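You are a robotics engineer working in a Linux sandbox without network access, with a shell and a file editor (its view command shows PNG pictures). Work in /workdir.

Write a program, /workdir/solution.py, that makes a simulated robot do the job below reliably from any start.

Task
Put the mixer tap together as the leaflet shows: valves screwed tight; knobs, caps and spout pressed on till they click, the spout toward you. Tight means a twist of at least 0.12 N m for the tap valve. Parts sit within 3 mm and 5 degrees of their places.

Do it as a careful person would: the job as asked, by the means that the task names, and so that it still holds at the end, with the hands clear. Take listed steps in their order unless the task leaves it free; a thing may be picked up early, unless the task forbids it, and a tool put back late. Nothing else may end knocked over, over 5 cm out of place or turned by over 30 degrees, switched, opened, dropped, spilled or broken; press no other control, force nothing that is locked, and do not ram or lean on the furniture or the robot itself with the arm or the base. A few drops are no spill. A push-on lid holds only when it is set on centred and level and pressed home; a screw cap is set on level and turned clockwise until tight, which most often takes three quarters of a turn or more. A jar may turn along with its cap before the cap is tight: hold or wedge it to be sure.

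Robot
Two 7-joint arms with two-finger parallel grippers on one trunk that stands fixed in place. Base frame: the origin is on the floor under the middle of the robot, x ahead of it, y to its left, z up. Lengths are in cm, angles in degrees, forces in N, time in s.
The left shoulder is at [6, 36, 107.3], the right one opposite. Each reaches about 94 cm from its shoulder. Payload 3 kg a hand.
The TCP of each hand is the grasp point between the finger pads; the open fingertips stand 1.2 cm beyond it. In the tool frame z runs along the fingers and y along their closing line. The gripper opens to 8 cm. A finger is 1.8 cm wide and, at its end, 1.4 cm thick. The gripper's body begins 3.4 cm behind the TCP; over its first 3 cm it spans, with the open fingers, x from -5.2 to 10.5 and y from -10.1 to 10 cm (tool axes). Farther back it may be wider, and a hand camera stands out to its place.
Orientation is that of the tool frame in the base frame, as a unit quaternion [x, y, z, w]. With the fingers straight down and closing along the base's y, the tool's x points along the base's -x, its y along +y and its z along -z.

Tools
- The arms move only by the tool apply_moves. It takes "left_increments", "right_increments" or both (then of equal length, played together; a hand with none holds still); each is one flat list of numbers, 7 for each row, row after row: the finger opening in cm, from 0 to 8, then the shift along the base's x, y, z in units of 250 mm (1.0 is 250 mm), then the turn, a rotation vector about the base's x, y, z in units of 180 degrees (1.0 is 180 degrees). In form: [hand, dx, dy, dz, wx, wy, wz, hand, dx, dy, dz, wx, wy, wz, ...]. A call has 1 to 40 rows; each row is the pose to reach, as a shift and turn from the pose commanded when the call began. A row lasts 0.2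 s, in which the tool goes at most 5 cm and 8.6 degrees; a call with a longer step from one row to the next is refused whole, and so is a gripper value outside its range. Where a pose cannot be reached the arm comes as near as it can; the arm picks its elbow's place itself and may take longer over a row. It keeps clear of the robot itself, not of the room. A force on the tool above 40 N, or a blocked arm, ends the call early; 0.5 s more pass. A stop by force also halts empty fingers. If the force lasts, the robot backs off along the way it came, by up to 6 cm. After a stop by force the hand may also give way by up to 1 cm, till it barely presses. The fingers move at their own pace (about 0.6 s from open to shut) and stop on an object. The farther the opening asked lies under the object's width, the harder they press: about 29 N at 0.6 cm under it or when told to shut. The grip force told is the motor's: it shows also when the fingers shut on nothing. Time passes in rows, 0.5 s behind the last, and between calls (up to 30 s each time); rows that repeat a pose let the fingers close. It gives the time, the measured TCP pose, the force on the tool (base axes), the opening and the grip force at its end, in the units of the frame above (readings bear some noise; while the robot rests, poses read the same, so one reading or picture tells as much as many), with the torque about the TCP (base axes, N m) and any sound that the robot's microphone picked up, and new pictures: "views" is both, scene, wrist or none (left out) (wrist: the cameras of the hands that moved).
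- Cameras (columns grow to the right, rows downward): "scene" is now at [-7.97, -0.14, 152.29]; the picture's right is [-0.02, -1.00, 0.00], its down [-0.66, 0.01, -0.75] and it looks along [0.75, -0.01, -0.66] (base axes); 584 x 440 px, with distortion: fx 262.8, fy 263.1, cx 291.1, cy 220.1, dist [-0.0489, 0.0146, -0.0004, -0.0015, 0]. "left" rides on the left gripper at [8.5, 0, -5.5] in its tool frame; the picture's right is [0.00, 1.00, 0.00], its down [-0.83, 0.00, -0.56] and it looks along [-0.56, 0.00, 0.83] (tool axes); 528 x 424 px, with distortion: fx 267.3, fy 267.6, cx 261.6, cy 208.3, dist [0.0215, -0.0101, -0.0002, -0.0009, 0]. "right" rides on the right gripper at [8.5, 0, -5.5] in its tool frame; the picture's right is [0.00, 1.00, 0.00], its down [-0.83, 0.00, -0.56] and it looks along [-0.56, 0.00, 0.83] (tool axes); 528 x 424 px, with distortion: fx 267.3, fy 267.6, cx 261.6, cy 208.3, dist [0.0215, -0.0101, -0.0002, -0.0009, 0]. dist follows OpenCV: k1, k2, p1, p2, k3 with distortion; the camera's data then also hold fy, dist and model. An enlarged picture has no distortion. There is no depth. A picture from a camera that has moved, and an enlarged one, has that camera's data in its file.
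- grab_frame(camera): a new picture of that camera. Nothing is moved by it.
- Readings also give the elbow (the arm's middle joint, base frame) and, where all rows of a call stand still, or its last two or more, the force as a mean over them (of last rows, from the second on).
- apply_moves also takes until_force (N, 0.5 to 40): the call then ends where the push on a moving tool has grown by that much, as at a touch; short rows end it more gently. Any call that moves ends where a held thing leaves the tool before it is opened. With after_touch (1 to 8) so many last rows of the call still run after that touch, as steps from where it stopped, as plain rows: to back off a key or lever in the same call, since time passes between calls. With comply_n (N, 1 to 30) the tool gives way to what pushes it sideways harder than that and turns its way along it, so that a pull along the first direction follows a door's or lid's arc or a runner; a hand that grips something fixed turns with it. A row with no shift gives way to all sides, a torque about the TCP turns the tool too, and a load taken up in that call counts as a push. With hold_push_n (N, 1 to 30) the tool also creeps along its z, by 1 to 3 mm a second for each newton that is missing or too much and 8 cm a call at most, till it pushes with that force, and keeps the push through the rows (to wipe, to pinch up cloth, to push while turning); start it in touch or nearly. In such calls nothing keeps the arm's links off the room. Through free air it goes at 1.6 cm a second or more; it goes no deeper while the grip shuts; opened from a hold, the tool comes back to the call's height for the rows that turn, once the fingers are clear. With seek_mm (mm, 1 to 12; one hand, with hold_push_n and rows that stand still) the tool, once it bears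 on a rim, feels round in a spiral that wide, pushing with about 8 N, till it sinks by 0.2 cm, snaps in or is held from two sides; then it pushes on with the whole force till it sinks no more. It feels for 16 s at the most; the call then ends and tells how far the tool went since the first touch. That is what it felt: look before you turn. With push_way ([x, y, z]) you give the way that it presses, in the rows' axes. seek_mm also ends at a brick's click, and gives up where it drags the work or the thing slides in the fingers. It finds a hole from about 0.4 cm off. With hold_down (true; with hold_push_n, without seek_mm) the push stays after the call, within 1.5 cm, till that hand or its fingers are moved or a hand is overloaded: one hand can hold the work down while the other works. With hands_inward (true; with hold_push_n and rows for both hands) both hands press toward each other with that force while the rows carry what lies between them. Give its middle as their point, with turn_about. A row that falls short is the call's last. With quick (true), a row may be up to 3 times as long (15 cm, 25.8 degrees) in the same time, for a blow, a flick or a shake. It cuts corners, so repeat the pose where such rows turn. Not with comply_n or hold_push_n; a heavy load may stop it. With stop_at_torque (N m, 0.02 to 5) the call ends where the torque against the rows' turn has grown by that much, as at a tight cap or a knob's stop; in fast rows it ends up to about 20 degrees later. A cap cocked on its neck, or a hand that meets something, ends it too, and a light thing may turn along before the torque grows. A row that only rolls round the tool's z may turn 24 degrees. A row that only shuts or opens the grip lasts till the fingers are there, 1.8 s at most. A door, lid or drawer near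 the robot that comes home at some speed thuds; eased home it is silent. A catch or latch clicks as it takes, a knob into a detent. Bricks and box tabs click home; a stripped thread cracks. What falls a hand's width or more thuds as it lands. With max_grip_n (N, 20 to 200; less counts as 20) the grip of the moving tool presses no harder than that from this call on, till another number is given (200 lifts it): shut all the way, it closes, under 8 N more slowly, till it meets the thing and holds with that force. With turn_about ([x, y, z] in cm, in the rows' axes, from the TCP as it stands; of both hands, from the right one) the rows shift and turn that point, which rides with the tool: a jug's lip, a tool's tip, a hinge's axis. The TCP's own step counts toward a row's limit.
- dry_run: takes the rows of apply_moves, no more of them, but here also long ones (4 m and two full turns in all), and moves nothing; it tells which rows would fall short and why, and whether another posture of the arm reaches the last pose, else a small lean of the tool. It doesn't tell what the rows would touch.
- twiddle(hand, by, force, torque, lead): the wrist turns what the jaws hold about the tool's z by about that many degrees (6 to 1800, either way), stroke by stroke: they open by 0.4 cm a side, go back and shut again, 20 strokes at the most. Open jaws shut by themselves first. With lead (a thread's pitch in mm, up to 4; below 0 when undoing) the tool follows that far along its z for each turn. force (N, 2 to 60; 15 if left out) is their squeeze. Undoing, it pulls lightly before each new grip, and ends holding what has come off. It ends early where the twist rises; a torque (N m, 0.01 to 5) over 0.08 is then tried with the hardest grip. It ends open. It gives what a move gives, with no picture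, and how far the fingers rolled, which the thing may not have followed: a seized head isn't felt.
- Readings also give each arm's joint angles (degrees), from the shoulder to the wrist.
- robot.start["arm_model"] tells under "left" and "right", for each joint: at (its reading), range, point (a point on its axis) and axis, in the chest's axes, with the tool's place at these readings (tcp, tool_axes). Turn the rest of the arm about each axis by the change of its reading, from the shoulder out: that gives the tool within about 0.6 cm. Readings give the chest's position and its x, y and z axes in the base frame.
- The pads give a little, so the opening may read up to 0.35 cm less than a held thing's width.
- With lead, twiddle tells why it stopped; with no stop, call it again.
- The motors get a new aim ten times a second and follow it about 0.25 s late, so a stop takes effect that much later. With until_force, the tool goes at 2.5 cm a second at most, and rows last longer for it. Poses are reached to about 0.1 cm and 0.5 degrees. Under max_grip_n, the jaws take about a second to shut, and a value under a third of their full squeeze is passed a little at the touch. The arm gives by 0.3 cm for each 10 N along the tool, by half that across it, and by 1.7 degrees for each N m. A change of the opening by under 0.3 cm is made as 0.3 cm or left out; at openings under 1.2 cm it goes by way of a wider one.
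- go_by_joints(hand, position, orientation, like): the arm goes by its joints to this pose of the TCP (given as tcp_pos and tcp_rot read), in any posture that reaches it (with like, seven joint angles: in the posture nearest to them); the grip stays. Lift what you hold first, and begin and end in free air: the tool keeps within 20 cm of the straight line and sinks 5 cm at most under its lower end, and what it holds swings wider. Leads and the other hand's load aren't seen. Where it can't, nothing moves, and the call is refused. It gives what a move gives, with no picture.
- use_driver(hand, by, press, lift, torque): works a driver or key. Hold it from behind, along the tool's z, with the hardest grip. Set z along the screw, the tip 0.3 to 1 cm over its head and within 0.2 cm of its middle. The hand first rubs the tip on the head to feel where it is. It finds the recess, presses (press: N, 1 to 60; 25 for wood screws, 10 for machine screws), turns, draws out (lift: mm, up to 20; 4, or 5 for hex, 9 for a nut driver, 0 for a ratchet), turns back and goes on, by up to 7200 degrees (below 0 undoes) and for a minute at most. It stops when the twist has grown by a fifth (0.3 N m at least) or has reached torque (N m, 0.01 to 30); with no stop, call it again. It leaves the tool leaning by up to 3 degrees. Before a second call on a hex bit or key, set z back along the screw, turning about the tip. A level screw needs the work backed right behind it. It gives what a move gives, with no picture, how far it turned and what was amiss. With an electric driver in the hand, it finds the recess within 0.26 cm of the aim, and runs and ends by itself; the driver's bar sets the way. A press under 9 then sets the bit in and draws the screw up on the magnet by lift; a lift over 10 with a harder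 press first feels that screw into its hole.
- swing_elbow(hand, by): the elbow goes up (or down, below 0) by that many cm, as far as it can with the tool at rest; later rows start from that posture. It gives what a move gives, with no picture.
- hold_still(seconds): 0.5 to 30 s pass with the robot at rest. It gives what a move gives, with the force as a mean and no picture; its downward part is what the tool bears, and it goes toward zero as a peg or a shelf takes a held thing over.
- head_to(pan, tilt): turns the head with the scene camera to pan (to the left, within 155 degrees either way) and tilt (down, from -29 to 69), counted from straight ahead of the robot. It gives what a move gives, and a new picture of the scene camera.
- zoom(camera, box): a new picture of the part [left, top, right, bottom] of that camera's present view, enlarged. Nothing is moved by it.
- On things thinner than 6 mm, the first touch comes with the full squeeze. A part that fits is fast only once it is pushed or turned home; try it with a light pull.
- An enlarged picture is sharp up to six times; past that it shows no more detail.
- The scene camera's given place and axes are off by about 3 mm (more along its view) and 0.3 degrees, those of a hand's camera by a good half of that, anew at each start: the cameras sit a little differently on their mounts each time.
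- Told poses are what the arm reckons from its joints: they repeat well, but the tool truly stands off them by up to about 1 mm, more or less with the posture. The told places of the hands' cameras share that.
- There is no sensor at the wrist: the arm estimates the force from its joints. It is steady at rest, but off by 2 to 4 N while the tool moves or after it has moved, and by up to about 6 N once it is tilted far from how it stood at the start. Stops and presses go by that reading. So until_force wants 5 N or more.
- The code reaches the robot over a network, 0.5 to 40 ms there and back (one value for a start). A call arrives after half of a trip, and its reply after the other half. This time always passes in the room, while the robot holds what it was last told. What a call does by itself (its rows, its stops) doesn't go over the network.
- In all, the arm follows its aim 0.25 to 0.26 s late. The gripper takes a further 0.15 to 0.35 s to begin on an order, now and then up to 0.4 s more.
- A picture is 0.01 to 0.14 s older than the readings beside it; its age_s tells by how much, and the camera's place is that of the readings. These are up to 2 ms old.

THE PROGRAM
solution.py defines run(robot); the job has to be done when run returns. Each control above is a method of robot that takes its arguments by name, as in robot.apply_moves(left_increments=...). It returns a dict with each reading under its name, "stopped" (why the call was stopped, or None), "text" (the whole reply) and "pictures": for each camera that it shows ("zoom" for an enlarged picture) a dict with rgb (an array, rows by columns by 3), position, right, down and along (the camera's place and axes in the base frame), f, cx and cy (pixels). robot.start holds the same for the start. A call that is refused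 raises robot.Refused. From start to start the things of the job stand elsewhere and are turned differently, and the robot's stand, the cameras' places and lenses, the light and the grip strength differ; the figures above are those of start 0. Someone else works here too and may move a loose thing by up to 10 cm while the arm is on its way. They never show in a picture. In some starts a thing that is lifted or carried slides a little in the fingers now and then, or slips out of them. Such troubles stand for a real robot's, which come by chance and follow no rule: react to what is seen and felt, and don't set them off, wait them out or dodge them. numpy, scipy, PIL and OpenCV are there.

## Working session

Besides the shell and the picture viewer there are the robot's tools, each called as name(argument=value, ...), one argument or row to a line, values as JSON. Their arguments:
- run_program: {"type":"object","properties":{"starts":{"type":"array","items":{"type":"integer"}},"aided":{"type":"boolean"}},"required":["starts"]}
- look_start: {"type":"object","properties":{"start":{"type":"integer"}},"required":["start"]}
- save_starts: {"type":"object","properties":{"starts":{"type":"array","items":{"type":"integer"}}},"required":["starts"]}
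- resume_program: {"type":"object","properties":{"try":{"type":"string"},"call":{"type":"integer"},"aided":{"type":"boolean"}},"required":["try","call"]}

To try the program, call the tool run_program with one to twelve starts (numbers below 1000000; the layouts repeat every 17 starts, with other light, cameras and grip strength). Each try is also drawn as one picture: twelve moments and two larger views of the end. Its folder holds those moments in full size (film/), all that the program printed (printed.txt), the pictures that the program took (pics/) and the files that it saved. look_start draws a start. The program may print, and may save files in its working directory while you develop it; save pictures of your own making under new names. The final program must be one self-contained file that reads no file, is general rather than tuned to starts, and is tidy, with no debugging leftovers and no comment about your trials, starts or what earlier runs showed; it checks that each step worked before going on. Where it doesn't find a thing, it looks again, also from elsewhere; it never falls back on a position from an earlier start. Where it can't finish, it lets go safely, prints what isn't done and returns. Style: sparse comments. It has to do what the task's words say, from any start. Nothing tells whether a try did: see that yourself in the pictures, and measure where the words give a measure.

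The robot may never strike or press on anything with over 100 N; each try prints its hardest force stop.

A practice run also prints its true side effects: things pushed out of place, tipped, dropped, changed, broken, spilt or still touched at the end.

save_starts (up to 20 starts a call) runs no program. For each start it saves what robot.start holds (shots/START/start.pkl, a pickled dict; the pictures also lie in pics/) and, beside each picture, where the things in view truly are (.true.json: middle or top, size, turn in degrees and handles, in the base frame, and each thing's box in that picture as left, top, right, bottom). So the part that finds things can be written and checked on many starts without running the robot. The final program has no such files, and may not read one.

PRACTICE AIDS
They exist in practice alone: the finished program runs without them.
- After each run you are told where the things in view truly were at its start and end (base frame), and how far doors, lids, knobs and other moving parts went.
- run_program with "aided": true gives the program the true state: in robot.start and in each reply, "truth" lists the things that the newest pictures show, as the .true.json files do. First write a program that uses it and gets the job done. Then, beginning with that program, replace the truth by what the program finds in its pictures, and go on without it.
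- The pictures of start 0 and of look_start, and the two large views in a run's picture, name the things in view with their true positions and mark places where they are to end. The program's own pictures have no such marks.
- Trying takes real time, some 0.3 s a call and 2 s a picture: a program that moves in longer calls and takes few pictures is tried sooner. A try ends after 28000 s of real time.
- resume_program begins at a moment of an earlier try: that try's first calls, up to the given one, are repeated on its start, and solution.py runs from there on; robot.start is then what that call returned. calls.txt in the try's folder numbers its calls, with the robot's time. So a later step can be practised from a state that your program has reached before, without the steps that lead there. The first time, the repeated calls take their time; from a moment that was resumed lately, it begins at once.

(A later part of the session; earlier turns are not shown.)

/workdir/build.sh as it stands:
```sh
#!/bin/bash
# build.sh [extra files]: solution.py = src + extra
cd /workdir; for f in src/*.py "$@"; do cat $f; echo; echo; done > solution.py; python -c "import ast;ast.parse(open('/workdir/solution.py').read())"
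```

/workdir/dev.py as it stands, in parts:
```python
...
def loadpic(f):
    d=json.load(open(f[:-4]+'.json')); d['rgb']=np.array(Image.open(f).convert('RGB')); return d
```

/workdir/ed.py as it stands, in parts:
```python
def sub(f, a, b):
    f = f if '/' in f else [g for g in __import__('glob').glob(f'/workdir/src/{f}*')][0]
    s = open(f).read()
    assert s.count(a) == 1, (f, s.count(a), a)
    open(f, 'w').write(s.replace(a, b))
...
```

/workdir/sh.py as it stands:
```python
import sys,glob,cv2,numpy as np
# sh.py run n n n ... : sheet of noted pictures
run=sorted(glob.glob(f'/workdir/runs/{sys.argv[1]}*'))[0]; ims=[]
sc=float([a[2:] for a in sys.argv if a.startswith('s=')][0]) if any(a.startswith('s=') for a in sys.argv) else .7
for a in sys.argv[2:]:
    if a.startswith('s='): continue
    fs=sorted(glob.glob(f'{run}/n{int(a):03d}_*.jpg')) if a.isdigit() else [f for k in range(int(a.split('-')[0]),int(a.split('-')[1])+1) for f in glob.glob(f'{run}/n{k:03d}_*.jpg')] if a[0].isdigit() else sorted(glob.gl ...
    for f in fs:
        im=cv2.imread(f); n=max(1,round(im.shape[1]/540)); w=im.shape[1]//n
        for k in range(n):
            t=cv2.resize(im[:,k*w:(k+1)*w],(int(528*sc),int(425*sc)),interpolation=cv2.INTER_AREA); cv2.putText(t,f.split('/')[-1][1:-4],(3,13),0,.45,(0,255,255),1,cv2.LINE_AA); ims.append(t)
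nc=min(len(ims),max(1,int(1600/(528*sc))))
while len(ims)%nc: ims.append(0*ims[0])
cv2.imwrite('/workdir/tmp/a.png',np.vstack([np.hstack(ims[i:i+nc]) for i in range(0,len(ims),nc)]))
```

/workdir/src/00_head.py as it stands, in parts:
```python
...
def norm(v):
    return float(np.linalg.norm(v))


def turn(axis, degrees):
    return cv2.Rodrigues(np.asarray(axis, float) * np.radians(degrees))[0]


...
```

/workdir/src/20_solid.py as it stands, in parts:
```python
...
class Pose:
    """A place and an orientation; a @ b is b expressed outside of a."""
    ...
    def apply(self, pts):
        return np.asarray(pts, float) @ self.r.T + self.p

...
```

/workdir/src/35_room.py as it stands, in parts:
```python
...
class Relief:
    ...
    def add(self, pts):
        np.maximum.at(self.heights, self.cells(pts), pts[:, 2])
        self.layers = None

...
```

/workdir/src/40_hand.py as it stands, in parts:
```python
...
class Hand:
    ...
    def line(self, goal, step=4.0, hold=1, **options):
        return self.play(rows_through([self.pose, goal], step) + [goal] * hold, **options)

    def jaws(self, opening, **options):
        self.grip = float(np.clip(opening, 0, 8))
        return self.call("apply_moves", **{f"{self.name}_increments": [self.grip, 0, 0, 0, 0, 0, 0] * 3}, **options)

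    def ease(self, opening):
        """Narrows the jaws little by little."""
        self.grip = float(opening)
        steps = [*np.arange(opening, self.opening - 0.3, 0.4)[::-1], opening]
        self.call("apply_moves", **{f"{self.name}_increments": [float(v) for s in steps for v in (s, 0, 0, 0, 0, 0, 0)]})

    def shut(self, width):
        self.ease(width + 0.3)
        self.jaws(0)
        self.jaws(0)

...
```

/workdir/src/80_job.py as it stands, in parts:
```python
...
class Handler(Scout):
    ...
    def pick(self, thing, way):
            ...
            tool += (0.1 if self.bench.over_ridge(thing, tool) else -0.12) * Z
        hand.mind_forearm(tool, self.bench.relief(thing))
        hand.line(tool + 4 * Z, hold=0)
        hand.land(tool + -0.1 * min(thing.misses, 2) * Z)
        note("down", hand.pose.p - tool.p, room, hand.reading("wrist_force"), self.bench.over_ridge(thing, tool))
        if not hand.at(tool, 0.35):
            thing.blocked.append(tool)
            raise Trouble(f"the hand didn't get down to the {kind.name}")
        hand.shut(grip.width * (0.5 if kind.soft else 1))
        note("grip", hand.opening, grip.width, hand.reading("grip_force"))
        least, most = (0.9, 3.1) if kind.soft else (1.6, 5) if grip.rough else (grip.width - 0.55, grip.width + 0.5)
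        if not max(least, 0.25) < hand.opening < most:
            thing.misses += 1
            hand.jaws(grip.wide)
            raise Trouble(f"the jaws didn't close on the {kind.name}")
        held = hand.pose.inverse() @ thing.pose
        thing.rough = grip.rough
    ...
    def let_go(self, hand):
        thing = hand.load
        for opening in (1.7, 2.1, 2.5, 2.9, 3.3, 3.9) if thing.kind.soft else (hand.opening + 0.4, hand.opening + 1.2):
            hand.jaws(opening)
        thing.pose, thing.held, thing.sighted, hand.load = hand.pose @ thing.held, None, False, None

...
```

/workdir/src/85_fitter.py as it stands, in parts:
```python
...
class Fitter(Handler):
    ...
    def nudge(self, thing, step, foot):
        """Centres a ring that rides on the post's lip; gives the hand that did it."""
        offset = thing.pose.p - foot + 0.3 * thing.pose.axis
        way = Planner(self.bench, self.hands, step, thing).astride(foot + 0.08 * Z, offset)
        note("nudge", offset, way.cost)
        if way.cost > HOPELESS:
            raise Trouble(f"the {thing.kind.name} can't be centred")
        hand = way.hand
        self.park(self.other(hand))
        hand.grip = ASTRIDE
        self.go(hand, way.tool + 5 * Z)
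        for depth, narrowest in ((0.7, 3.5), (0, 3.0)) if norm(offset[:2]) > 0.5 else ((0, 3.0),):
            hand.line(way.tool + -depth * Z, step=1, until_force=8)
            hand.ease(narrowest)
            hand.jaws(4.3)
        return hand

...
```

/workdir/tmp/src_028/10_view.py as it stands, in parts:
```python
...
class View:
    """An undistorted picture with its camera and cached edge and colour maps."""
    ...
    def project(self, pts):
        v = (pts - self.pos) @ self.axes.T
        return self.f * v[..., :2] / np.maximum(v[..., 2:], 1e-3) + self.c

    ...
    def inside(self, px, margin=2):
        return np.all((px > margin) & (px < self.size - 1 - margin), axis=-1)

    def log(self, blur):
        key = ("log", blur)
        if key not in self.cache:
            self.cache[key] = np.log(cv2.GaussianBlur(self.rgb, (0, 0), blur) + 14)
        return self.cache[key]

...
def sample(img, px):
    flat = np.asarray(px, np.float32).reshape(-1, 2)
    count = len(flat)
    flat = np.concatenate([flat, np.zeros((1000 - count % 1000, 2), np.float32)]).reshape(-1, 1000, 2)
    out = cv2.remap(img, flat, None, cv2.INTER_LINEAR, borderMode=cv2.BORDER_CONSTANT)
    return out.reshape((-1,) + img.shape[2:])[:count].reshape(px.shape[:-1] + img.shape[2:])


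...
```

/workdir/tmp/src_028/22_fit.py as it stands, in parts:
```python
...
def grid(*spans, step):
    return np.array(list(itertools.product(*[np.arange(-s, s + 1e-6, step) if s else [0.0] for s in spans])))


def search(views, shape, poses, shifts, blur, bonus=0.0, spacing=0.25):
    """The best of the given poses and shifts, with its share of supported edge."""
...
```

```bash
cd /workdir && grep -E "^(1[0-9]|2[0-9]) found" runs/038_start5/notes.txt | cut -c1-120; sed -n 58,86p runs/038_start5/notes.txt | cut -c1-200; tail -22 runs/038_start5/notes.txt | cut -c1-200; python sh.py 038_start5 38 55 62 63 84 s=.7
```

```text
14 found red index cap 0.826 [62.638 19.596 74.034] [0. 0. 1.]
15 found flow insert 0.785 [88.135 26.131 74.034] [-0.  0.  1.]
16 found blue index cap 0.777 [60.771  3.054 74.034] [0. 0. 1.]
17 found valve shroud 0.664 [ 62.575 -14.234  74.037] [ 0. -0.  1.]
18 found spout collar 0.643 [65.891 12.684 74.034] [ 0. -0.  1.]
19 found valve shroud 0.601 [85.953 33.756 74.036] [0. 0. 1.]
20 found valve seal 0.588 [ 76.813 -18.56   76.234] [ 0. -0.  1.]
21 found tap valve 0.577 [63.595 31.856 75.79 ] [ 0.5    0.808 -0.313]
22 found spout ring 0.564 [ 81.925 -19.916  76.234] [ 0. -0.  1.]
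23 found washer jumper 0.548 [61.666 -7.859 74.034] [-0. -0.  1.]
24 found washer jumper 0.526 [ 63.84  -22.517  74.034] [-0.  0.  1.]
25 found tap knob 0.507 [58.975 46.05  74.036] [-0. -0.  1.]
26 found valve seal 0.491 [ 71.939 -17.245  76.234] [-0. -0.  1.]
27 found swan-neck spout 0.448 [ 86.504 -21.167  75.241] [ 0.036 -0.009  0.999]
28 found tap valve 0.28 [66.033 -4.21  75.79 ] [-0.168  0.935 -0.313]
58 onward fit 0.229
59 event left apply_moves stopped in row 8 (left hand): the held thing left the tool; the commanded pose is now the measured one ['stopped in row 8 (left hand): the held thing left the tool; the comma
60 travel ['stopped in row 8 (left hand): the held thing left the tool; the commanded pose is now the measured one'] [-5.097 -0.779 -2.525] [22.2 41.6 -2.  92.5  1.9 46.  59.3]
61 TROUBLE the valve seal slipped out of the hand
62 hunt [73.008 11.964 74.035] ['valve seal']
63 hunt [75.     3.962 74.035] ['valve seal']
64 after valve seal 0.373 0.0 [-0.026  0.037 -0.081] [0.009 0.022 1.   ] TRUE d[-9.48 -6.9  -7.37] tilt 180
65 fly left True 3.0 [22. 38. -5. 60.  4. 83. 77.] [-34. -30.   0. 142.  -0.  67.   1.]
66 flown [-34. -30.  -1. 142.  -0.  67.   0.]
67 maybe valve seal 0.593 [ 74.328 -17.769  74.237] [-0.  0.  1.]
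68 fly left True 3.0 [-34. -30.  -0. 142.  -0.  68.   1.] [38. 53.  0. 40.  0. 76. -2.]
69 flown [37. 53.  3. 40. -2. 76. -1.]
70 fly left True 3.0 [36. 53.  4. 40. -3. 76. -1.] [-34. -30.   0. 142.  -0.  67.   1.]
71 flown [-34. -30.  -0. 142.  -0.  68.   1.]
72 fly right True 3.0 [-34. -30.  -1. 142.  -0.  68.   1.] [ 15.  29.  -0.  74.  -1.  78. -65.]
73 flown [ 13.  29.   2.  74.  -2.  78. -65.]
74 fallen valve seal 0.341 [ 72.164 -17.107  76.558] 1.892 TRUE d[ 0.04  0.01 -0.16] tilt 0
75 fly right True 3.0 [   6.   51.   22.   42.  -17.  101. -180.] [  14.   17.   -1.  100.   -9.   39. -161.]
76 flown [  11.   16.    3.  100.  -10.   39. -160.]
77 hunt [ 80.976 -20.044  74.035] ['valve seal']
78 maybe valve seal 0.431 [ 71.186 -16.665  74.235] [ 0. -0.  1.]
79 fallen valve seal 0.431 [ 72.203 -17.094  76.643] 0.211 TRUE d[-0.   -0.01 -0.24] tilt 0
80 hunt [75.006  9.962 74.035] ['valve seal']
81 maybe valve seal 0.36 [66.008  5.617 74.234] [ 0. -0.  1.]
82 fly right True 3.0 [ 63.  21. -34.  93.  15.  59. -15.] [ 34.  34.  -0.  65.  -1.  82. -46.]
83 flown [ 34.  34.   1.  65.  -1.  82. -45.]
84 fallen valve seal 0.273 [66.548  5.76  74.265] 0.0 TRUE d[-0.05 -0.06 -0.07] tilt 180
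85 fly right True 3.0 [  20.   39.   25.   60.  -16.   83. -159.] [  25.   17.    0.  101.    3.   38. -186.]
86 flown [  23.   17.    3.  100.    2.   38. -185.]
237 flown [ 34.  34.   1.  65.  -1.  82. -45.]
238 fallen valve seal 0.282 [66.536  5.756 74.283] 0.0 TRUE d[-0.04 -0.06 -0.08] tilt 180
239 found valve seal 0.282 [66.536  5.756 74.083] [-0. -0.  1.]
240 plan valve seal 3.377 ('left', 0.0, False) q=[0, 22] mb=574 t=1024 real=1054 cpu=338
241 fly right True 3.0 [  19.   39.   25.   61.  -16.   82. -159.] [-35. -30.  -0. 142.   0.  67.   0.]
242 flown [-34. -30.  -1. 142.  -1.  67.   1.]
243 fly left True 3.0 [-34. -30.  -1. 142.  -0.  67.   1.] [27. 22. -0. 84. -0. 74. 27.]
244 flown [26. 22.  1. 84. -0. 74. 27.]
245 sight valve seal 0.259 [66.493  5.642 74.082] [-0.042 -0.115 -0.   ] [-0.  0.  1.] TRUE d[ 0.01  0.06 -0.08] tilt 180
246 TROUBLE the valve seal is no longer where it was
247 hunt [67.002  5.97  74.035] ['valve seal']
248 hunt [75.     3.962 74.035] ['valve seal']
249 maybe valve seal 0.242 [66.042  5.791 74.237] [ 0. -0.  1.]
250 fly left True 3.0 [  -5.   28.   41.   83.  -18.   75. -163.] [  22.   36.    1.   61.    7.   91. -138.]
251 flown [  21.   36.    2.   62.    6.   91. -138.]
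252 fallen valve seal 0.296 [66.444  5.698 74.314] 0.0 TRUE d[ 0.06  0.   -0.11] tilt 180
253 found valve seal 0.296 [66.444  5.698 74.114] [0. 0. 1.]
254 plan valve seal 3.837 ('left', 0.0, False) q=[2, -1] mb=574 t=1087 real=1106 cpu=364
255 sight valve seal 0.251 [66.454  5.652 74.116] [ 0.01  -0.046  0.003] [0. 0. 1.] TRUE d[ 0.05  0.05 -0.12] tilt 180
256 TROUBLE the valve seal is no longer where it was
257 fly left True 3.0 [ 53.  26. -33.  83.  14.  75.  19.] [-34. -30.   0. 142.  -0.  67.   1.]
258 flown [-34. -30.  -0. 143.  -0.  67.   1.]
```

View /workdir/tmp/a.png

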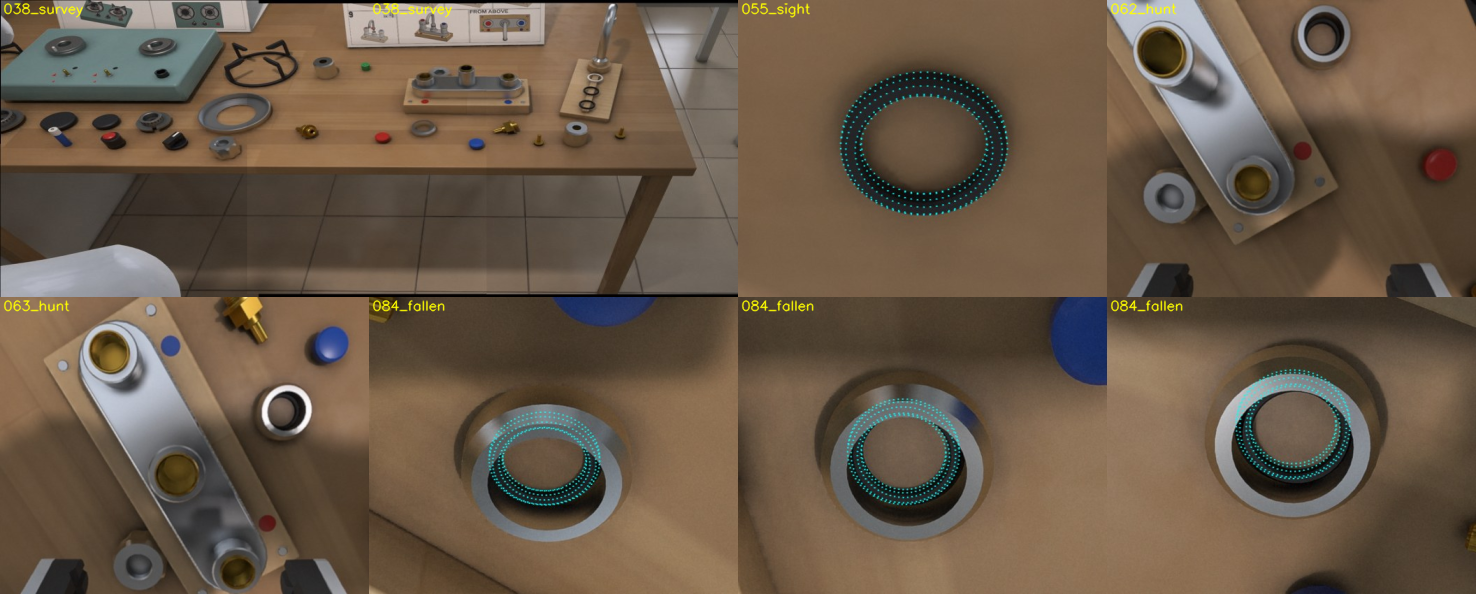

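```bash
cd /workdir && for d in runs/02[5-9]* runs/03[0-7]*; do [ -f $d/notes.txt ] && grep -H -E "^[0-9]+ (after (valve seal|spout ring)|nudge)" $d/notes.txt | sed 's/runs\///; s/\/notes.txt//' | cut -c1-150; done | awk '{print}' | grep -B1 -A2 nudge; echo; cat runs/02[5-9]*/notes.txt runs/03[0-7]*/notes.txt | grep -c "after valve seal"
```

```text
028_start21:112 after valve seal 0.305 [-0.239  0.339 -0.073] [-0.033 -0.035  0.999] TRUE d[-0.06  0.04  0.21] tilt 14
028_start21:114 nudge [-0.189  0.391 -1.572] 0.847
028_start21:115 after valve seal 0.388 [-0.189 -0.015  0.096] [-0.036  0.013  0.999] TRUE d[-0.21 -0.12  0.14] tilt 10
028_start21:128 after spout ring 0.526 [-0.023 -0.081  0.123] [-0.002  0.002  1.   ] TRUE d[ 0.   -0.03 -0.09] tilt 0
--
037_start1:59 after valve seal 0.311 0.54 [-0.049  0.38   0.058] [-0.006 -0.014  1.   ] TRUE d[ 0.07  0.34 -0.02] tilt 21
037_start1:61 nudge [-0.039  0.401 -1.442] 0.231
037_start1:62 after valve seal 0.282 0.181 [0.225 0.034 0.085] [-0.014  0.006  1.   ] TRUE d[-0.2   1.38 -0.75] tilt 69
037_start1:63 after valve seal 0.256 0.236 [0.199 0.055 0.103] [-0.01   0.012  1.   ] TRUE d[-0.18  1.36 -0.77] tilt 69
--
037_start4:71 after valve seal 0.466 0.843 [-0.158 -0.196  0.134] [-0.099 -0.08   0.992] TRUE d[-0.05  0.09 -0.02] tilt 8
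037_start4:73 nudge [-0.01  -0.075 -1.354] 1.727
037_start4:74 after valve seal 0.421 0.876 [0.029 0.019 0.027] [-0.005 -0.005  1.   ] TRUE d[-0.05 -0.04 -0.11] tilt 0
037_start4:104 after valve seal 0.289 0.177 [-0.043 -0.234 -0.079] [-0.002  0.022  1.   ] TRUE d[ 0.05 -1.19 -0.61] tilt 68

68
```

```bash
cd /workdir && for d in runs/02[5-9]* runs/03[0-8]*; do [ -f $d/notes.txt ] && grep -H -E "^[0-9]+ (after valve seal|held valve seal|in .*)" $d/notes.txt | sed 's/runs\///; s/\/notes.txt//' ; done | grep -B2 "after valve seal" | grep -v "^--" | python -c "
import sys,re
L=sys.stdin.read().split('\n')
for i,l in enumerate(L):
    if 'after valve seal' in l and ' in ' in L[i-1] and 'held valve seal' in L[i-2]:
        t=lambda s: re.search(r'TRUE d(\[.*?\]) tilt (\d+)',s)
        a,b=t(L[i-1]),t(l)
        h=re.findall(r'\[.*?\]',L[i-2])
        m=re.search(r'\] (\[.*?\]) ([\d.]+) ',L[i-1])
        print(l.split(' ')[0], 'held',h[1],'in',m and m.group(1), a and a.group(1), a and a.group(2), '->', b and b.group(2))
"
```

```text
027_start1:79 held [-0.2    0.004  1.238] in [0.006 0.071 0.347] [-0.19  0.06  0.05] 6 -> 0
027_start1:90 held [-0.019  0.01   1.26 ] in [ 0.002 -0.025  0.234] [-0.12  0.01 -0.04] 3 -> 0
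027_start8:83 held [ 0.055 -0.014  1.238] in [ 0.05  -0.004  0.389] [-0.01 -0.01 -0.11] 1 -> 0
027_start8:94 held [ 0.054 -0.029  1.222] in [0.004 0.031 0.305] [ 0.01  0.02 -0.03] 1 -> 0
028_start17:87 held [-0.049  0.003  1.304] in [0.001 0.033 0.325] [-0.01 -0.06 -0.12] 2 -> 0
028_start17:98 held [0.011 0.025 1.202] in [-0.018  0.034  0.387] [ 0.07  0.11 -0.08] 1 -> 0
028_start19:87 held [ 0.014 -0.048  1.319] in [0.01  0.055 0.436] [-0.34 -0.19  0.01] 5 -> 8
028_start19:98 held [-0.017 -0.004  1.235] in [ 0.024 -0.004  0.344] [-0.07  0.13 -0.09] 0 -> 0
028_start20:77 held [-0.116 -0.013  1.219] in [0.072 0.042 0.367] [-0.09  0.07  0.08] 3 -> 0
028_start20:87 held [-0.122  0.007  1.228] in [-0.018 -0.064  0.446] [-0.17  0.09  0.  ] 2 -> 0
028_start21:89 held [-0.197 -0.     1.272] in [-0.015  0.031  0.34 ] [-0.13  0.3   0.09] 1 -> 0
028_start21:112 held [-0.17   0.02   1.241] in [-0.043  0.018  0.362] [-0.17  0.15  0.07] 4 -> 14
028_start23:104 held [-0.024  0.004  1.243] in [0.056 0.115 0.381] [-0.15 -0.17 -0.39] 0 -> 0
028_start23:115 held [-0.036 -0.007  1.217] in [ 0.013 -0.007  0.36 ] [-0.1  -0.03 -0.07] 0 -> 0
031_start21:146 held [0.05  0.003 1.269] in [-0.018 -0.039  0.301] [-0.03  0.13 -0.05] 0 -> 0
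031_start21:176 held [-0.151 -0.004  1.22 ] in [-0.033 -0.015  0.364] [ 0.   -0.06  0.08] 3 -> 0
031_start22:114 held [-0.077  0.004  1.168] in [0.026 0.089 0.363] [-0.07 -0.04 -0.01] 1 -> 0
031_start22:129 held [ 0.012 -0.01   1.237] in [ 0.066 -0.016  0.312] [-0.11 -0.11 -0.05] 0 -> 0
031_start23:120 held [-0.046 -0.004  1.201] in [0.021 0.013 0.307] [-0.02  0.17  0.14] 0 -> 0
031_start23:153 held [ 0.027 -0.005  1.212] in [ 0.038 -0.072  0.391] [-0.06 -0.03 -0.14] 1 -> 0
031_start7:107 held [ 0.399 -0.008  1.355] in [-0.026 -0.057  0.416] [-0.   -0.02 -0.18] 14 -> 0
031_start7:121 held [ 0.01  -0.001  1.294] in [0.035 0.068 0.292] [ 0.03 -0.05 -0.06] 0 -> 0
031_start9:127 held [-0.117 -0.006  1.276] in [ 0.002 -0.013  0.291] [-0.01 -0.06  0.01] 2 -> 0
031_start9:137 held [ 0.033 -0.004  1.235] in [0.026 0.017 0.309] [-0.05 -0.11 -0.01] 1 -> 0
035_start10:103 held [-0.014  0.     1.124] in [ 0.014 -0.056  0.507] [-0.09 -0.04 -0.12] 1 -> 0
035_start10:114 held [-0.06   0.006  1.086] in [ 0.004 -0.033  0.477] [-0.03 -0.02 -0.09] 1 -> 0
035_start11:128 held [-0.002  0.001  1.205] in [-0.011 -0.056  0.418] [-0.02  0.07 -0.1 ] 0 -> 0
035_start11:142 held [-0.104 -0.008  1.094] in [-0.03   0.033  0.499] [-0.04 -0.02 -0.08] 1 -> 0
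035_start12:105 held [ 0.141 -0.01   1.297] in [-0.023 -0.022  0.408] [-0.02  0.05  0.22] 12 -> 0
035_start12:142 held [-0.954  0.     1.42 ] in [ 0.014 -0.036  0.371] [0.23 0.27 0.26] 178 -> 180
035_start14:105 held [ 0.317 -0.027  1.057] in [-0.024 -0.016  0.482] [-0.01  0.07 -0.24] 1 -> 0
035_start14:117 held [-0.235  0.003  1.147] in [ 0.041 -0.017  0.419] [-0.01  0.    0.13] 1 -> 0
035_start21:115 held [-0.195 -0.005  1.26 ] in [ 0.031 -0.035  0.379] [0.01 0.08 0.1 ] 1 -> 0
035_start21:129 held [0.06  0.001 1.21 ] in [-0.023 -0.052  0.365] [ 0.03 -0.11 -0.09] 1 -> 0
035_start7:131 held [0.286 0.003 1.258] in [-0.053  0.016  0.436] [-0.01 -0.04  0.01] 2 -> 0
035_start7:145 held [-0.018 -0.007  1.14 ] in [-0.069 -0.005  0.422] [0.04 0.04 0.02] 2 -> 0
036_start13:102 held [-0.052  0.004  1.131] in [-0.023  0.002  0.364] [-0.07 -0.06 -0.02] 0 -> 0
036_start13:114 held [-0.061  0.008  1.101] in [ 0.052 -0.01   0.473] [-0.1  -0.07 -0.03] 0 -> 0
036_start15:113 held [-0.063  0.     1.106] in [-0.01   0.002  0.418] [ 0.06 -0.05  0.05] 1 -> 0
036_start15:127 held [0.011 0.007 1.153] in [0.007 0.021 0.439] [-0.07  0.04  0.03] 0 -> 0
036_start16:100 held [-0.066  0.006  1.225] in [ 0.017 -0.1    0.357] [-0.13  0.01 -0.  ] 0 -> 0
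036_start16:114 held [-0.088 -0.004  1.093] in [0.029 0.036 0.418] [-0.04 -0.15 -0.16] 1 -> 0
036_start26:142 held [ 0.671 -0.005  1.345] in [ 0.001 -0.019  0.294] [-0.01 -0.   -0.12] 8 -> 0
036_start27:107 held [-0.094  0.002  1.343] in [ 0.036 -0.022  0.291] [0.03 0.04 0.08] 0 -> 0
036_start27:118 held [-0.07  -0.002  1.14 ] in [-0.042 -0.053  0.342] [0.05 0.01 0.13] 1 -> 0
036_start6:103 held [-0.049  0.001  1.245] in [-0.073 -0.066  0.338] [-0.01  0.01  0.07] 0 -> 0
036_start6:117 held [ 0.026 -0.004  1.156] in [ 0.002 -0.     0.428] [-0.05  0.07 -0.02] 0 -> 0
037_start1:59 held [-0.001 -0.001  1.139] in [-0.024  0.026  0.405] [-0.06 -0.   -0.07] 0 -> 21
037_start26:59 held [-0.557 -0.     1.097] in [0.032 0.002 0.408] [-0.03 -0.08 -0.04] 0 -> 0
037_start3:57 held [-0.127 -0.002  1.112] in [ 0.009 -0.01   0.46 ] [ 0.    0.02 -0.1 ] 1 -> 0
037_start3:104 held [-0.024  0.001  1.222] in [-0.003  0.006  0.423] [-0.08 -0.02 -0.16] 0 -> 0
037_start4:71 held [ 0.065 -0.004  1.201] in [-0.03  -0.088  0.352] [-0.    0.06 -0.14] 0 -> 8
037_start4:104 held [0.089 0.014 1.229] in [-0.025 -0.011  0.614] [ 0.03 -0.41 -0.1 ] 9 -> 68
038_start1:50 held [0.034 0.001 1.137] in [0.023 0.031 0.456] [-0.03  0.02 -0.15] 0 -> 23
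038_start26:51 held [-0.277 -0.002  1.136] in [0.023 0.054 0.49 ] [-0.16 -0.16  0.16] 5 -> 0
038_start26:62 held [-0.172 -0.003  1.077] in [ 0.007 -0.036  0.488] [ 0.06  0.04 -0.04] 0 -> 63
038_start4:62 held [ 0.003 -0.001  1.199] in [-0.026  0.002  0.366] [ 0.01  0.05 -0.05] 0 -> 0
038_start4:78 held [-0.056 -0.006  1.038] in [0.106 0.048 0.496] [-0.02  0.04 -0.08] 0 -> 23
038_start9:56 held [-0.279 -0.     1.129] in [ 0.043 -0.004  0.447] [ 0.04 -0.09  0.17] 4 -> 65
```

```bash
cd /workdir && ls runs/036_start6 | grep -v jpg; ls tmp | head -40; cat ed.py; grep -n "shut" x8.py x7.py | head
```

```text
calls.txt
film
film.png
notes.txt
pics
printed.txt
solution.py
a.png
b.png
c.py
c1.py
d1.py
d2.py
d3.py
d4.py
e1.py
e2.py
e3.py
e4.py
e5.py
g1.py
m.py
m2.py
o1
o1.txt
o2
o2.txt
p1.py
p2.py
p3.py
p4.py
p5.py
p6.py
p7.py
padcal.pkl
q.py
r_006_zoom.png
r_008_zoom.png
r_010_zoom.png
r_012_zoom.png
r_015_zoom.png
r_017_zoom.png
r_019_zoom.png
r_021_zoom.png
sc0.png
sc1.png
sc2.png
def sub(f, a, b):
    f = f if '/' in f else [g for g in __import__('glob').glob(f'/workdir/src/{f}*')][0]
    s = open(f).read()
    assert s.count(a) == 1, (f, s.count(a), a)
    open(f, 'w').write(s.replace(a, b))
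def between(f, a, b, new):
    f = f if '/' in f else [g for g in __import__('glob').glob(f'/workdir/src/{f}*')][0]
    s = open(f).read(); i = s.index(a); j = s.index(b, i + 1) if b else len(s)
    open(f, 'w').write(s[:i] + new + s[j:])
x8.py:17:        h.line(tool+4*Z); h.land(tool); h.shut(way.grip.width); start=h.pose; pose=t.pose
```

```bash
cd /workdir && grep -n -A12 "def shut" runs/036_start6/solution.py; grep -n "shut(" runs/036_start6/solution.py; grep -n -A10 "def let_go" runs/036_start6/solution.py
```

```text
1101:    def shut(self, width):
1102-        """Closes gently down to a width, then with the whole grip."""
1103-        openings = np.arange(self.opening - 0.5, width, -0.5)
1104-        if len(openings) > 2:
1105-            rows = [v for opening in openings for v in (float(opening), 0, 0, 0, 0, 0, 0)]
1106-            self.call("apply_moves", **{f"{self.name}_increments": rows})
1107-        self.jaws(0)
1108-        self.jaws(0)
1109-
1110-    def descend(self, goal, force, step=2.0):
1111-        """Goes straight down on the goal, unless it meets something."""
1112-        drop = self.pose.p[2] - goal.p[2]
1113-        heights = np.linspace(drop, 0, int(np.ceil(max(drop, 0.01) / step)) + 1)[1:]
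1101:    def shut(self, width):
2065:        hand.shut(grip.width)
2196:        taker.shut(grip.width)
2131:    def let_go(self, hand):
2132-        thing = hand.load
2133-        for opening in (2.2, 2.8, 3.7) if thing.kind.soft else (hand.opening + 0.4, hand.opening + 1.2):
2134-            hand.jaws(opening)
2135-        thing.pose, thing.held, thing.sighted, hand.load = hand.pose @ thing.held, None, False, None
2136-
2137-    def set_down(self, way):
2138-        hand, thing = way.hand, way.hand.load
2139-        planned = way.tool @ thing.held
2140-        self.go(hand, way.tool + 3 * Z)
2141-        pose = hand.pose @ thing.held if thing.rough else self.study(hand)
```

```bash
cd /workdir && python - <<'E'
from ed import *
sub('40','''        self.ease(width + 0.3)
        self.jaws(0)''','''        if self.opening > width + 1.6:
            self.ease(width + 0.3)
        self.jaws(0)''')
sub('80','hand.shut(grip.width * (0.5 if kind.soft else 1))','hand.shut(grip.width)')
sub('80','(1.7, 2.1, 2.5, 2.9, 3.3, 3.9) if','(2.2, 2.8, 3.7) if')
sub('85','''        for depth, narrowest in ((0.7, 3.5), (0, 3.0)) if norm(offset[:2]) > 0.5 else ((0, 3.0),):
            hand.line(way.tool + -depth * Z, step=1, until_force=8)
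            hand.ease(narrowest)
            hand.jaws(4.3)
''','''        hand.line(way.tool, step=1, until_force=8)
        hand.ease(3.0)
        hand.jaws(4.3)
''')
E
./build.sh; python sh.py 038_start26 clutter s=1; cp tmp/a.png tmp/c0.png; for s in 1 3 4 9 5; do python sh.py 038_start$s clutter s=1; cp tmp/a.png tmp/c$s.png; done; python -c "
import cv2,numpy as np
ims=[cv2.resize(cv2.imread(f'/workdir/tmp/c{s}.png'),(640,360)) for s in (0,1,3,4,9,5)]
cv2.imwrite('/workdir/tmp/a.png',np.vstack([np.hstack(ims[:3]),np.hstack(ims[3:])]))"
```

```text
(no output)
```

View /workdir/tmp/a.png

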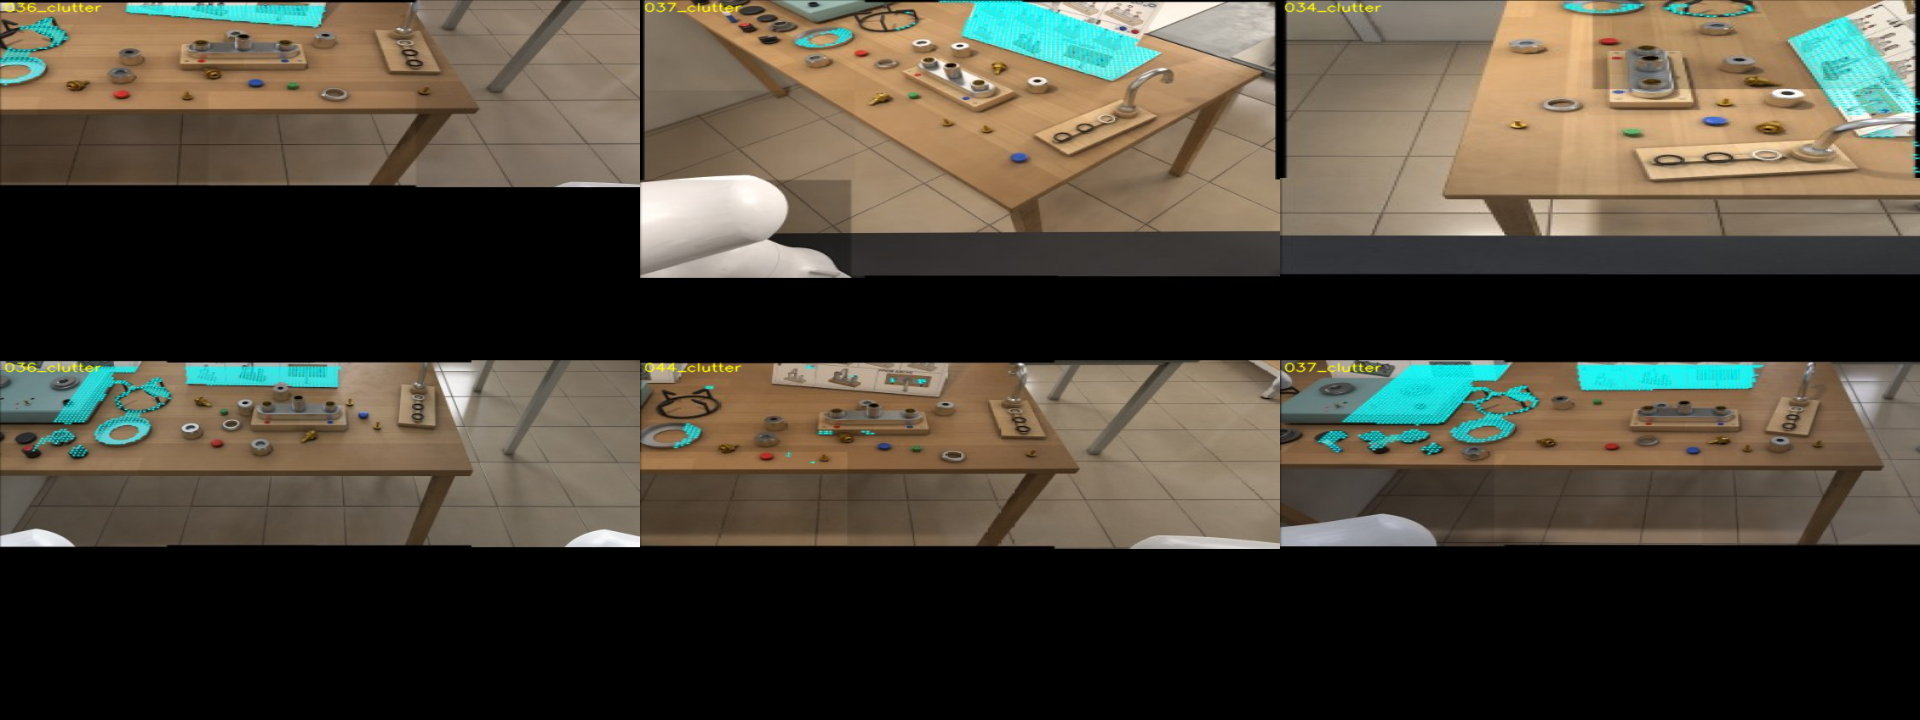

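```bash
cd /workdir && sed -n 1,45p runs/038_start9/notes.txt | cut -c1-150; python -c "
import cv2,numpy as np,glob
a=cv2.imread(glob.glob('/workdir/runs/038_start9/n*survey.jpg')[0]); print(a.shape); cv2.imwrite('/workdir/tmp/a.png',a[:600])"; ls runs/038_start9/pics | head -50
```

```text
1 mount left [ 0.038 -0.107 -0.044 -0.031 -0.     0.029]
2 mount right [ 0.055  0.014 -0.287  0.047 -0.    -0.012]
3 fly left True 3.0 [ 18.  -1.   6. 116.   0.  65.  24.] [-35. -30.  -0. 142.   0.  67.   0.]
4 flown [-34. -30.  -0. 142.  -0.  67.   0.]
5 fly left True 3.0 [-34. -30.  -0. 142.  -0.  67.   1.] [ 20.  40.   3.  59.  22.  72. 107.]
6 flown [ 19.  40.   5.  60.  21.  71. 108.]
7 fly left True 3.0 [ 14.  40.  23.  62. -10.  71. -27.] [-35. -30.  -0. 142.   0.  67.   0.]
8 flown [-34. -30.  -0. 143.  -0.  67.   1.]
9 fly right True 3.0 [-16. -31. -16. 142.  -9.  68.   8.] [ 20.  28.   1.  77.   7.  66. -42.]
10 flown [ 18.  28.   3.  78.   6.  66. -41.]
11 tap 0.452 [75.776 -4.858 73.438] [76.013 -4.991 73.963] 0.054 [array([76.019, -5.01 , 73.982]), array([75.999, -4.962, 74.001])]
12 found red index cap 0.807 [60.041 16.112 73.961] [0. 0. 1.]
13 found flow insert 0.766 [ 63.516 -13.392  73.962] [-0.  0.  1.]
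14 found blue index cap 0.682 [64.653 -7.015 73.962] [ 0. -0.  1.]
15 found washer jumper 0.661 [ 61.298 -35.846  73.962] [-0.  0.  1.]
16 found valve seal 0.607 [ 76.945 -36.282  76.162] [0. 0. 1.]
17 found spout collar 0.602 [ 60.287 -20.242  73.96 ] [ 0. -0.  1.]
18 found valve shroud 0.564 [ 83.827 -21.204  73.962] [0. 0. 1.]
19 found tap valve 0.527 [62.323 25.14  75.718] [ 0.762 -0.567 -0.313]
20 found valve seal 0.493 [ 71.984 -36.058  76.162] [ 0. -0.  1.]
21 found tap knob 0.422 [67.369 16.844 73.962] [0. 0. 1.]
22 found swan-neck spout 0.32 [ 86.703 -36.74   75.169] [ 0.054 -0.008  0.999]
23 found washer jumper 0.27 [59.286  4.837 73.963] [-0.  0.  1.]
24 fly right True 3.0 [ 43.  46. -25.  54.   6.  82.  84.] [24. 47.  0. 47.  0. 85. 84.]
25 flown [24. 47.  1. 48. -1. 85. 84.]
26 feel right 0.0 0.25 0.017 [-1.9 -0.8  5.7] 73.98
27 fly right True 3.0 [24. 48. -0. 47.  0. 86. 84.] [-34. -30.   0. 142.   0.  67.   1.]
28 flown [-34. -30.  -0. 142.  -0.  68.   1.]
29 fly left True 3.0 [-34. -30.  -1. 142.  -0.  67.   0.] [25. 53.  0. 38.  0. 89. -4.]
30 flown [24. 53.  4. 37. -3. 90. -4.]
31 feel left 0.0 0.25 0.027 [-1.2 -0.2  3.5] 73.99
32 fly left True 3.0 [25. 53.  1. 37. -1. 90. -4.] [-35. -30.  -0. 142.   0.  67.   0.]
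33 flown [-34. -30.  -0. 142.  -0.  68.   0.]
34 fly right True 3.0 [-34. -30.  -0. 142.  -0.  68.   1.] [ 12.  46.  -3.  51. -23.  87. -78.]
35 flown [ 11.  46.  -1.  52. -24.  87. -78.]
36 hunt [ 81.042 -35.986  73.963] ['spout ring', 'tap valve', 'valve shroud', 'tap knob']
37 found spout ring 0.639 [ 81.841 -36.574  76.168] [-0.  0.  1.]
38 hunt [79.012 -3.988 73.963] ['tap valve', 'valve shroud', 'tap knob']
39 found tap knob 0.595 [86.283 -4.058 73.975] [-0.  0.  1.]
40 found tap valve 0.25 [67.09  -0.066 75.719] [ 0.793  0.523 -0.313]
41 hunt [ 77.021 -13.99   73.963] ['valve shroud']
42 hunt [75.003  6.008 73.963] ['valve shroud']
43 found valve shroud 0.559 [75.332 15.935 73.966] [-0.  0.  1.]
44 clutter
45 survey []
(446, 864, 3)
000_left.json
000_left.png
000_right.json
000_right.png
000_scene.json
000_scene.png
003_zoom.json
003_zoom.png
004_zoom.json
004_zoom.png
008_zoom.json
008_zoom.png
011_zoom.json
011_zoom.png
012_zoom.json
012_zoom.png
016_zoom.json
016_zoom.png
023_scene.json
023_scene.png
024_zoom.json
024_zoom.png
025_zoom.json
025_zoom.png
026_zoom.json
026_zoom.png
027_zoom.json
027_zoom.png
028_zoom.json
028_zoom.png
029_zoom.json
029_zoom.png
033_zoom.json
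033_zoom.png
037_zoom.json
037_zoom.png
045_zoom.json
045_zoom.png
048_zoom.json
048_zoom.png
078_zoom.json
078_zoom.png
081_zoom.json
081_zoom.png
083_zoom.json
083_zoom.png
086_zoom.json
086_zoom.png
088_zoom.json
088_zoom.png
```

View /workdir/tmp/a.png

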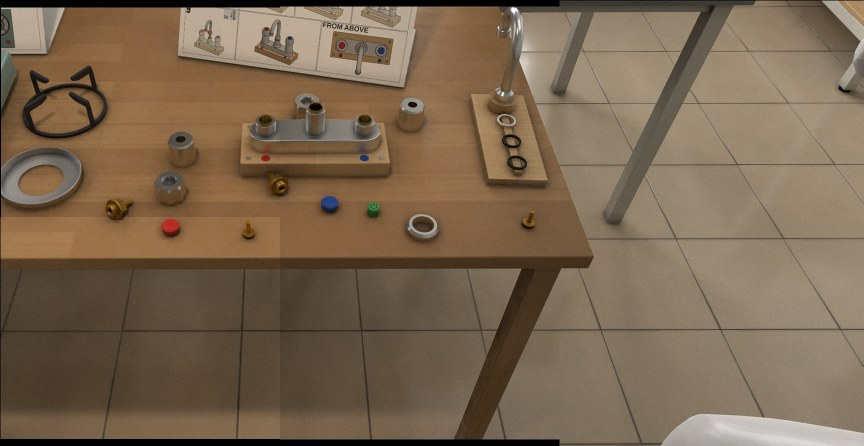

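```bash
cd /workdir && cat dev.py; ls shots | tr '\n' ' '; cat runs/038_start9/pics/024_zoom.json | head -c 700; echo; cat runs/038_start9/pics/023_scene.json | head -c 600; echo; ls -d runs/0[23]*/ | wc -l; du -sh runs; df -h . | tail -1
```

```text
import glob,pickle,json,sys,time
for _f in sorted(glob.glob('/workdir/src/*.py')): exec(compile(open(_f).read(),_f,'exec'))
from PIL import Image
np.set_printoptions(precision=3,suppress=True,linewidth=170)
def overlay(v,pts,sc=1,col=(0,255,255),im=None):
    if im is None: im=np.ascontiguousarray(cv2.resize(v.rgb,None,fx=sc,fy=sc,interpolation=cv2.INTER_CUBIC).clip(0,255).astype(np.uint8))
    for u in v.project(pts):
        u=(u+.5)*sc-.5
        if abs(u).max()<5000: cv2.circle(im,(int(u[0]*8),int(u[1]*8)),5,col,-1,cv2.LINE_AA,3)
    return im
def sheet(ims,nc,out='/workdir/tmp/a.png',labels=None):
    w=max(i.shape[1] for i in ims);h=max(i.shape[0] for i in ims)
    W=np.zeros((h*((len(ims)+nc-1)//nc),w*nc,3),np.uint8)
    for k,i in enumerate(ims):
        i=np.ascontiguousarray(i.astype(np.uint8))
        if labels: cv2.putText(i,str(labels[k]),(3,14),0,.45,(255,255,0),1,cv2.LINE_AA)
        W[h*(k//nc):h*(k//nc)+i.shape[0],w*(k%nc):w*(k%nc)+i.shape[1]]=i
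    Image.fromarray(W).save(out)
def loadpic(f):
    d=json.load(open(f[:-4]+'.json')); d['rgb']=np.array(Image.open(f).convert('RGB')); return d
0 1 10 11 12 13 14 15 16 2 3 4 5 6 7 8 9 {"position": [-8.53, -0.0, 151.27], "right": [0.0, -1.0, 0.0], "down": [-0.7442, 0.0, -0.6679], "along": [0.6679, 0.0, -0.7442], "f": 1417.9, "cx": 565.4, "cy": 431.6, "age_s": 0.04}
{"position": [-8.53, -0.0, 151.27], "right": [0.0, -1.0, 0.0], "down": [-0.7442, 0.0, -0.6679], "along": [0.6679, 0.0, -0.7442], "f": 249.6, "cx": 291.1, "cy": 220.1, "fy": 250.0, "dist": [-0.0489, 0.0146, -0.0004, -0.0015, 0], "model": "radial", "age_s": 0.044}
53
2.3G	runs
/dev/vda        252G  3.9G   78G   5% /
```

```bash
cd /workdir && cat > t21.py <<'E'
from dev import *
import re,os
def tintof(rgb):
    l=np.log(rgb.astype(float)+14); return l[...,::2]-l[...,1:2], l.mean(-1)
seen=set()
for d in sorted(glob.glob('runs/0[23]*/'))[::-1]:
    s=int(d.split('start')[1][:-1])
    if s in seen or not os.path.exists(d+'notes.txt'): continue
    m=re.search(r'tap [\d.]+ \[.*?\] \[(.*?)\] (\S+)',open(d+'notes.txt').read())
    sc=sorted(glob.glob(d+'pics/*_scene.png'))
    if not m or len(sc)<2: continue
    seen.add(s)
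    tap=Pose([float(x) for x in m.group(1).split()],turn(Z,float(m.group(2))))
    P=loadpic(sc[1]); v=View(P)
    pts=tap.apply(grid(16,30,0,step=.5)); px=v.project(pts); px=px[v.inside(px)]
    t,l=tintof(sample(v.rgb,px))
    T,L=tintof(v.rgb); woody=(np.abs(T-[.22,-.31])<[.15,.17]).all(2)
    n0=int(os.path.basename(sc[1])[:3]); out=[]
    for f in sorted(glob.glob(d+'pics/*_zoom.png')):
        n=int(os.path.basename(f)[:3]); j=json.load(open(f[:-4]+'.json'))
        if n>n0 and j['position'][2]>145 and len(out)<9:
            w=View(loadpic(f)); g=grid(1,1,step=.05)*.45*w.size+w.size/2
            dirs=(g-w.c)/w.f; r2=(dirs**2).sum(1,keepdims=True); q=dirs*(1-.0489*r2+.0146*r2**2)*v.f+v.c
            out.append(np.log(sample(w.rgb,g).mean(0)/sample(v.rgb,q).mean(0)))
    out=np.array(out)
    print(s,'wood',np.median(t,0),np.median(l).round(2),'woodymed',np.median(T[woody],0),'tile gain',out.mean(1).round(2),'wb',np.abs(out-out.mean(1,keepdims=True)).max().round(3))
E
python t21.py
```

```text
9 wood [ 0.258 -0.347] 4.77 woodymed [ 0.142 -0.195] tile gain [-0.05  0.04 -0.08 -0.09 -0.09 -0.1  -0.06  0.04 -0.08] wb 0.006
5 wood [ 0.221 -0.283] 4.91 woodymed [ 0.182 -0.218] tile gain [-0.19 -0.09 -0.19 -0.16 -0.19 -0.17 -0.2  -0.17 -0.19] wb 0.015
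4 wood [ 0.177 -0.237] 4.77 woodymed [ 0.152 -0.209] tile gain [ 0.    0.03 -0.01  0.02  0.    0.06  0.01  0.03 -0.  ] wb 0.004
3 wood [ 0.206 -0.298] 5.01 woodymed [ 0.184 -0.258] tile gain [ 0.18  0.2  -0.09  0.19  0.2   0.21  0.19  0.2   0.2 ] wb 0.011
26 wood [ 0.227 -0.316] 5.04 woodymed [ 0.182 -0.22 ] tile gain [-0.18 -0.14 -0.19 -0.07 -0.17 -0.17 -0.19 -0.2  -0.18] wb 0.01
1 wood [ 0.237 -0.324] 4.9 woodymed [ 0.147 -0.203] tile gain [ 0.1   0.14  0.09  0.14  0.15  0.1  -0.12  0.15  0.14] wb 0.009
6 wood [ 0.298 -0.399] 5.11 woodymed [ 0.168 -0.232] tile gain [-0.08 -0.08 -0.09 -0.07 -0.09 -0.08] wb 0.016
27 wood [ 0.221 -0.265] 4.54 woodymed [ 0.202 -0.247] tile gain [ 0.2   0.2   0.12  0.2   0.21  0.13 -0.13  0.2   0.19] wb 0.015
16 wood [ 0.208 -0.312] 5.0 woodymed [ 0.16  -0.225] tile gain [-0.18 -0.14 -0.19 -0.14 -0.18 -0.19] wb 0.013
15 wood [ 0.195 -0.282] 4.99 woodymed [ 0.126 -0.193] tile gain [ 0.05  0.06  0.05  0.05  0.06  0.08  0.06 -0.2   0.06] wb 0.003
13 wood [ 0.137 -0.233] 5.04 woodymed [ 0.135 -0.234] tile gain [-0.05 -0.02 -0.04 -0.03 -0.04 -0.09 -0.19  0.14  0.16] wb 0.011
7 wood [ 0.187 -0.237] 4.88 woodymed [ 0.172 -0.207] tile gain [ 0.    0.01  0.01  0.02 -0.02 -0.01] wb 0.004
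21 wood [ 0.202 -0.275] 4.83 woodymed [ 0.152 -0.197] tile gain [0.2  0.17 0.18 0.19 0.2  0.17 0.14 0.15] wb 0.007
14 wood [ 0.267 -0.317] 4.92 woodymed [ 0.215 -0.245] tile gain [0.04 0.03 0.04 0.03 0.04 0.04 0.02 0.   0.04] wb 0.007
12 wood [ 0.239 -0.308] 5.01 woodymed [ 0.167 -0.202] tile gain [0.02 0.01 0.02 0.03 0.   0.02] wb 0.003
11 wood [ 0.221 -0.301] 4.97 woodymed [ 0.15  -0.199] tile gain [-0.01 -0.01 -0.15 -0.01 -0.03 -0.06] wb 0.01
10 wood [ 0.196 -0.325] 4.8 woodymed [ 0.172 -0.276] tile gain [ 0.06  0.07  0.06  0.08  0.06  0.06 -0.1   0.07  0.07] wb 0.007
23 wood [ 0.221 -0.296] 4.83 woodymed [ 0.157 -0.213] tile gain [-0.1   0.05 -0.1  -0.08 -0.1  -0.08] wb 0.008
22 wood [ 0.226 -0.295] 4.96 woodymed [ 0.146 -0.197] tile gain [ 0.1   0.14  0.11  0.15  0.1  -0.03] wb 0.005
8 wood [ 0.24  -0.293] 4.93 woodymed [ 0.163 -0.184] tile gain [-0.18 -0.05 -0.18 -0.04 -0.18 -0.05 -0.19 -0.2 ] wb 0.012
0 wood [ 0.214 -0.297] 4.8 woodymed [ 0.132 -0.193] tile gain [-0.16  0.02 -0.17 -0.15 -0.18 -0.04] wb 0.007
20 wood [ 0.214 -0.273] 4.88 woodymed [ 0.128 -0.184] tile gain [0.14 0.17 0.11 0.17 0.21 0.3 ] wb 0.006
19 wood [ 0.2   -0.245] 4.84 woodymed [ 0.169 -0.205] tile gain [0.02 0.05 0.02 0.01 0.01 0.05] wb 0.003
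17 wood [ 0.215 -0.336] 5.12 woodymed [ 0.131 -0.208] tile gain [-0.15 -0.18 -0.16 -0.11 -0.18 -0.17] wb 0.017
```

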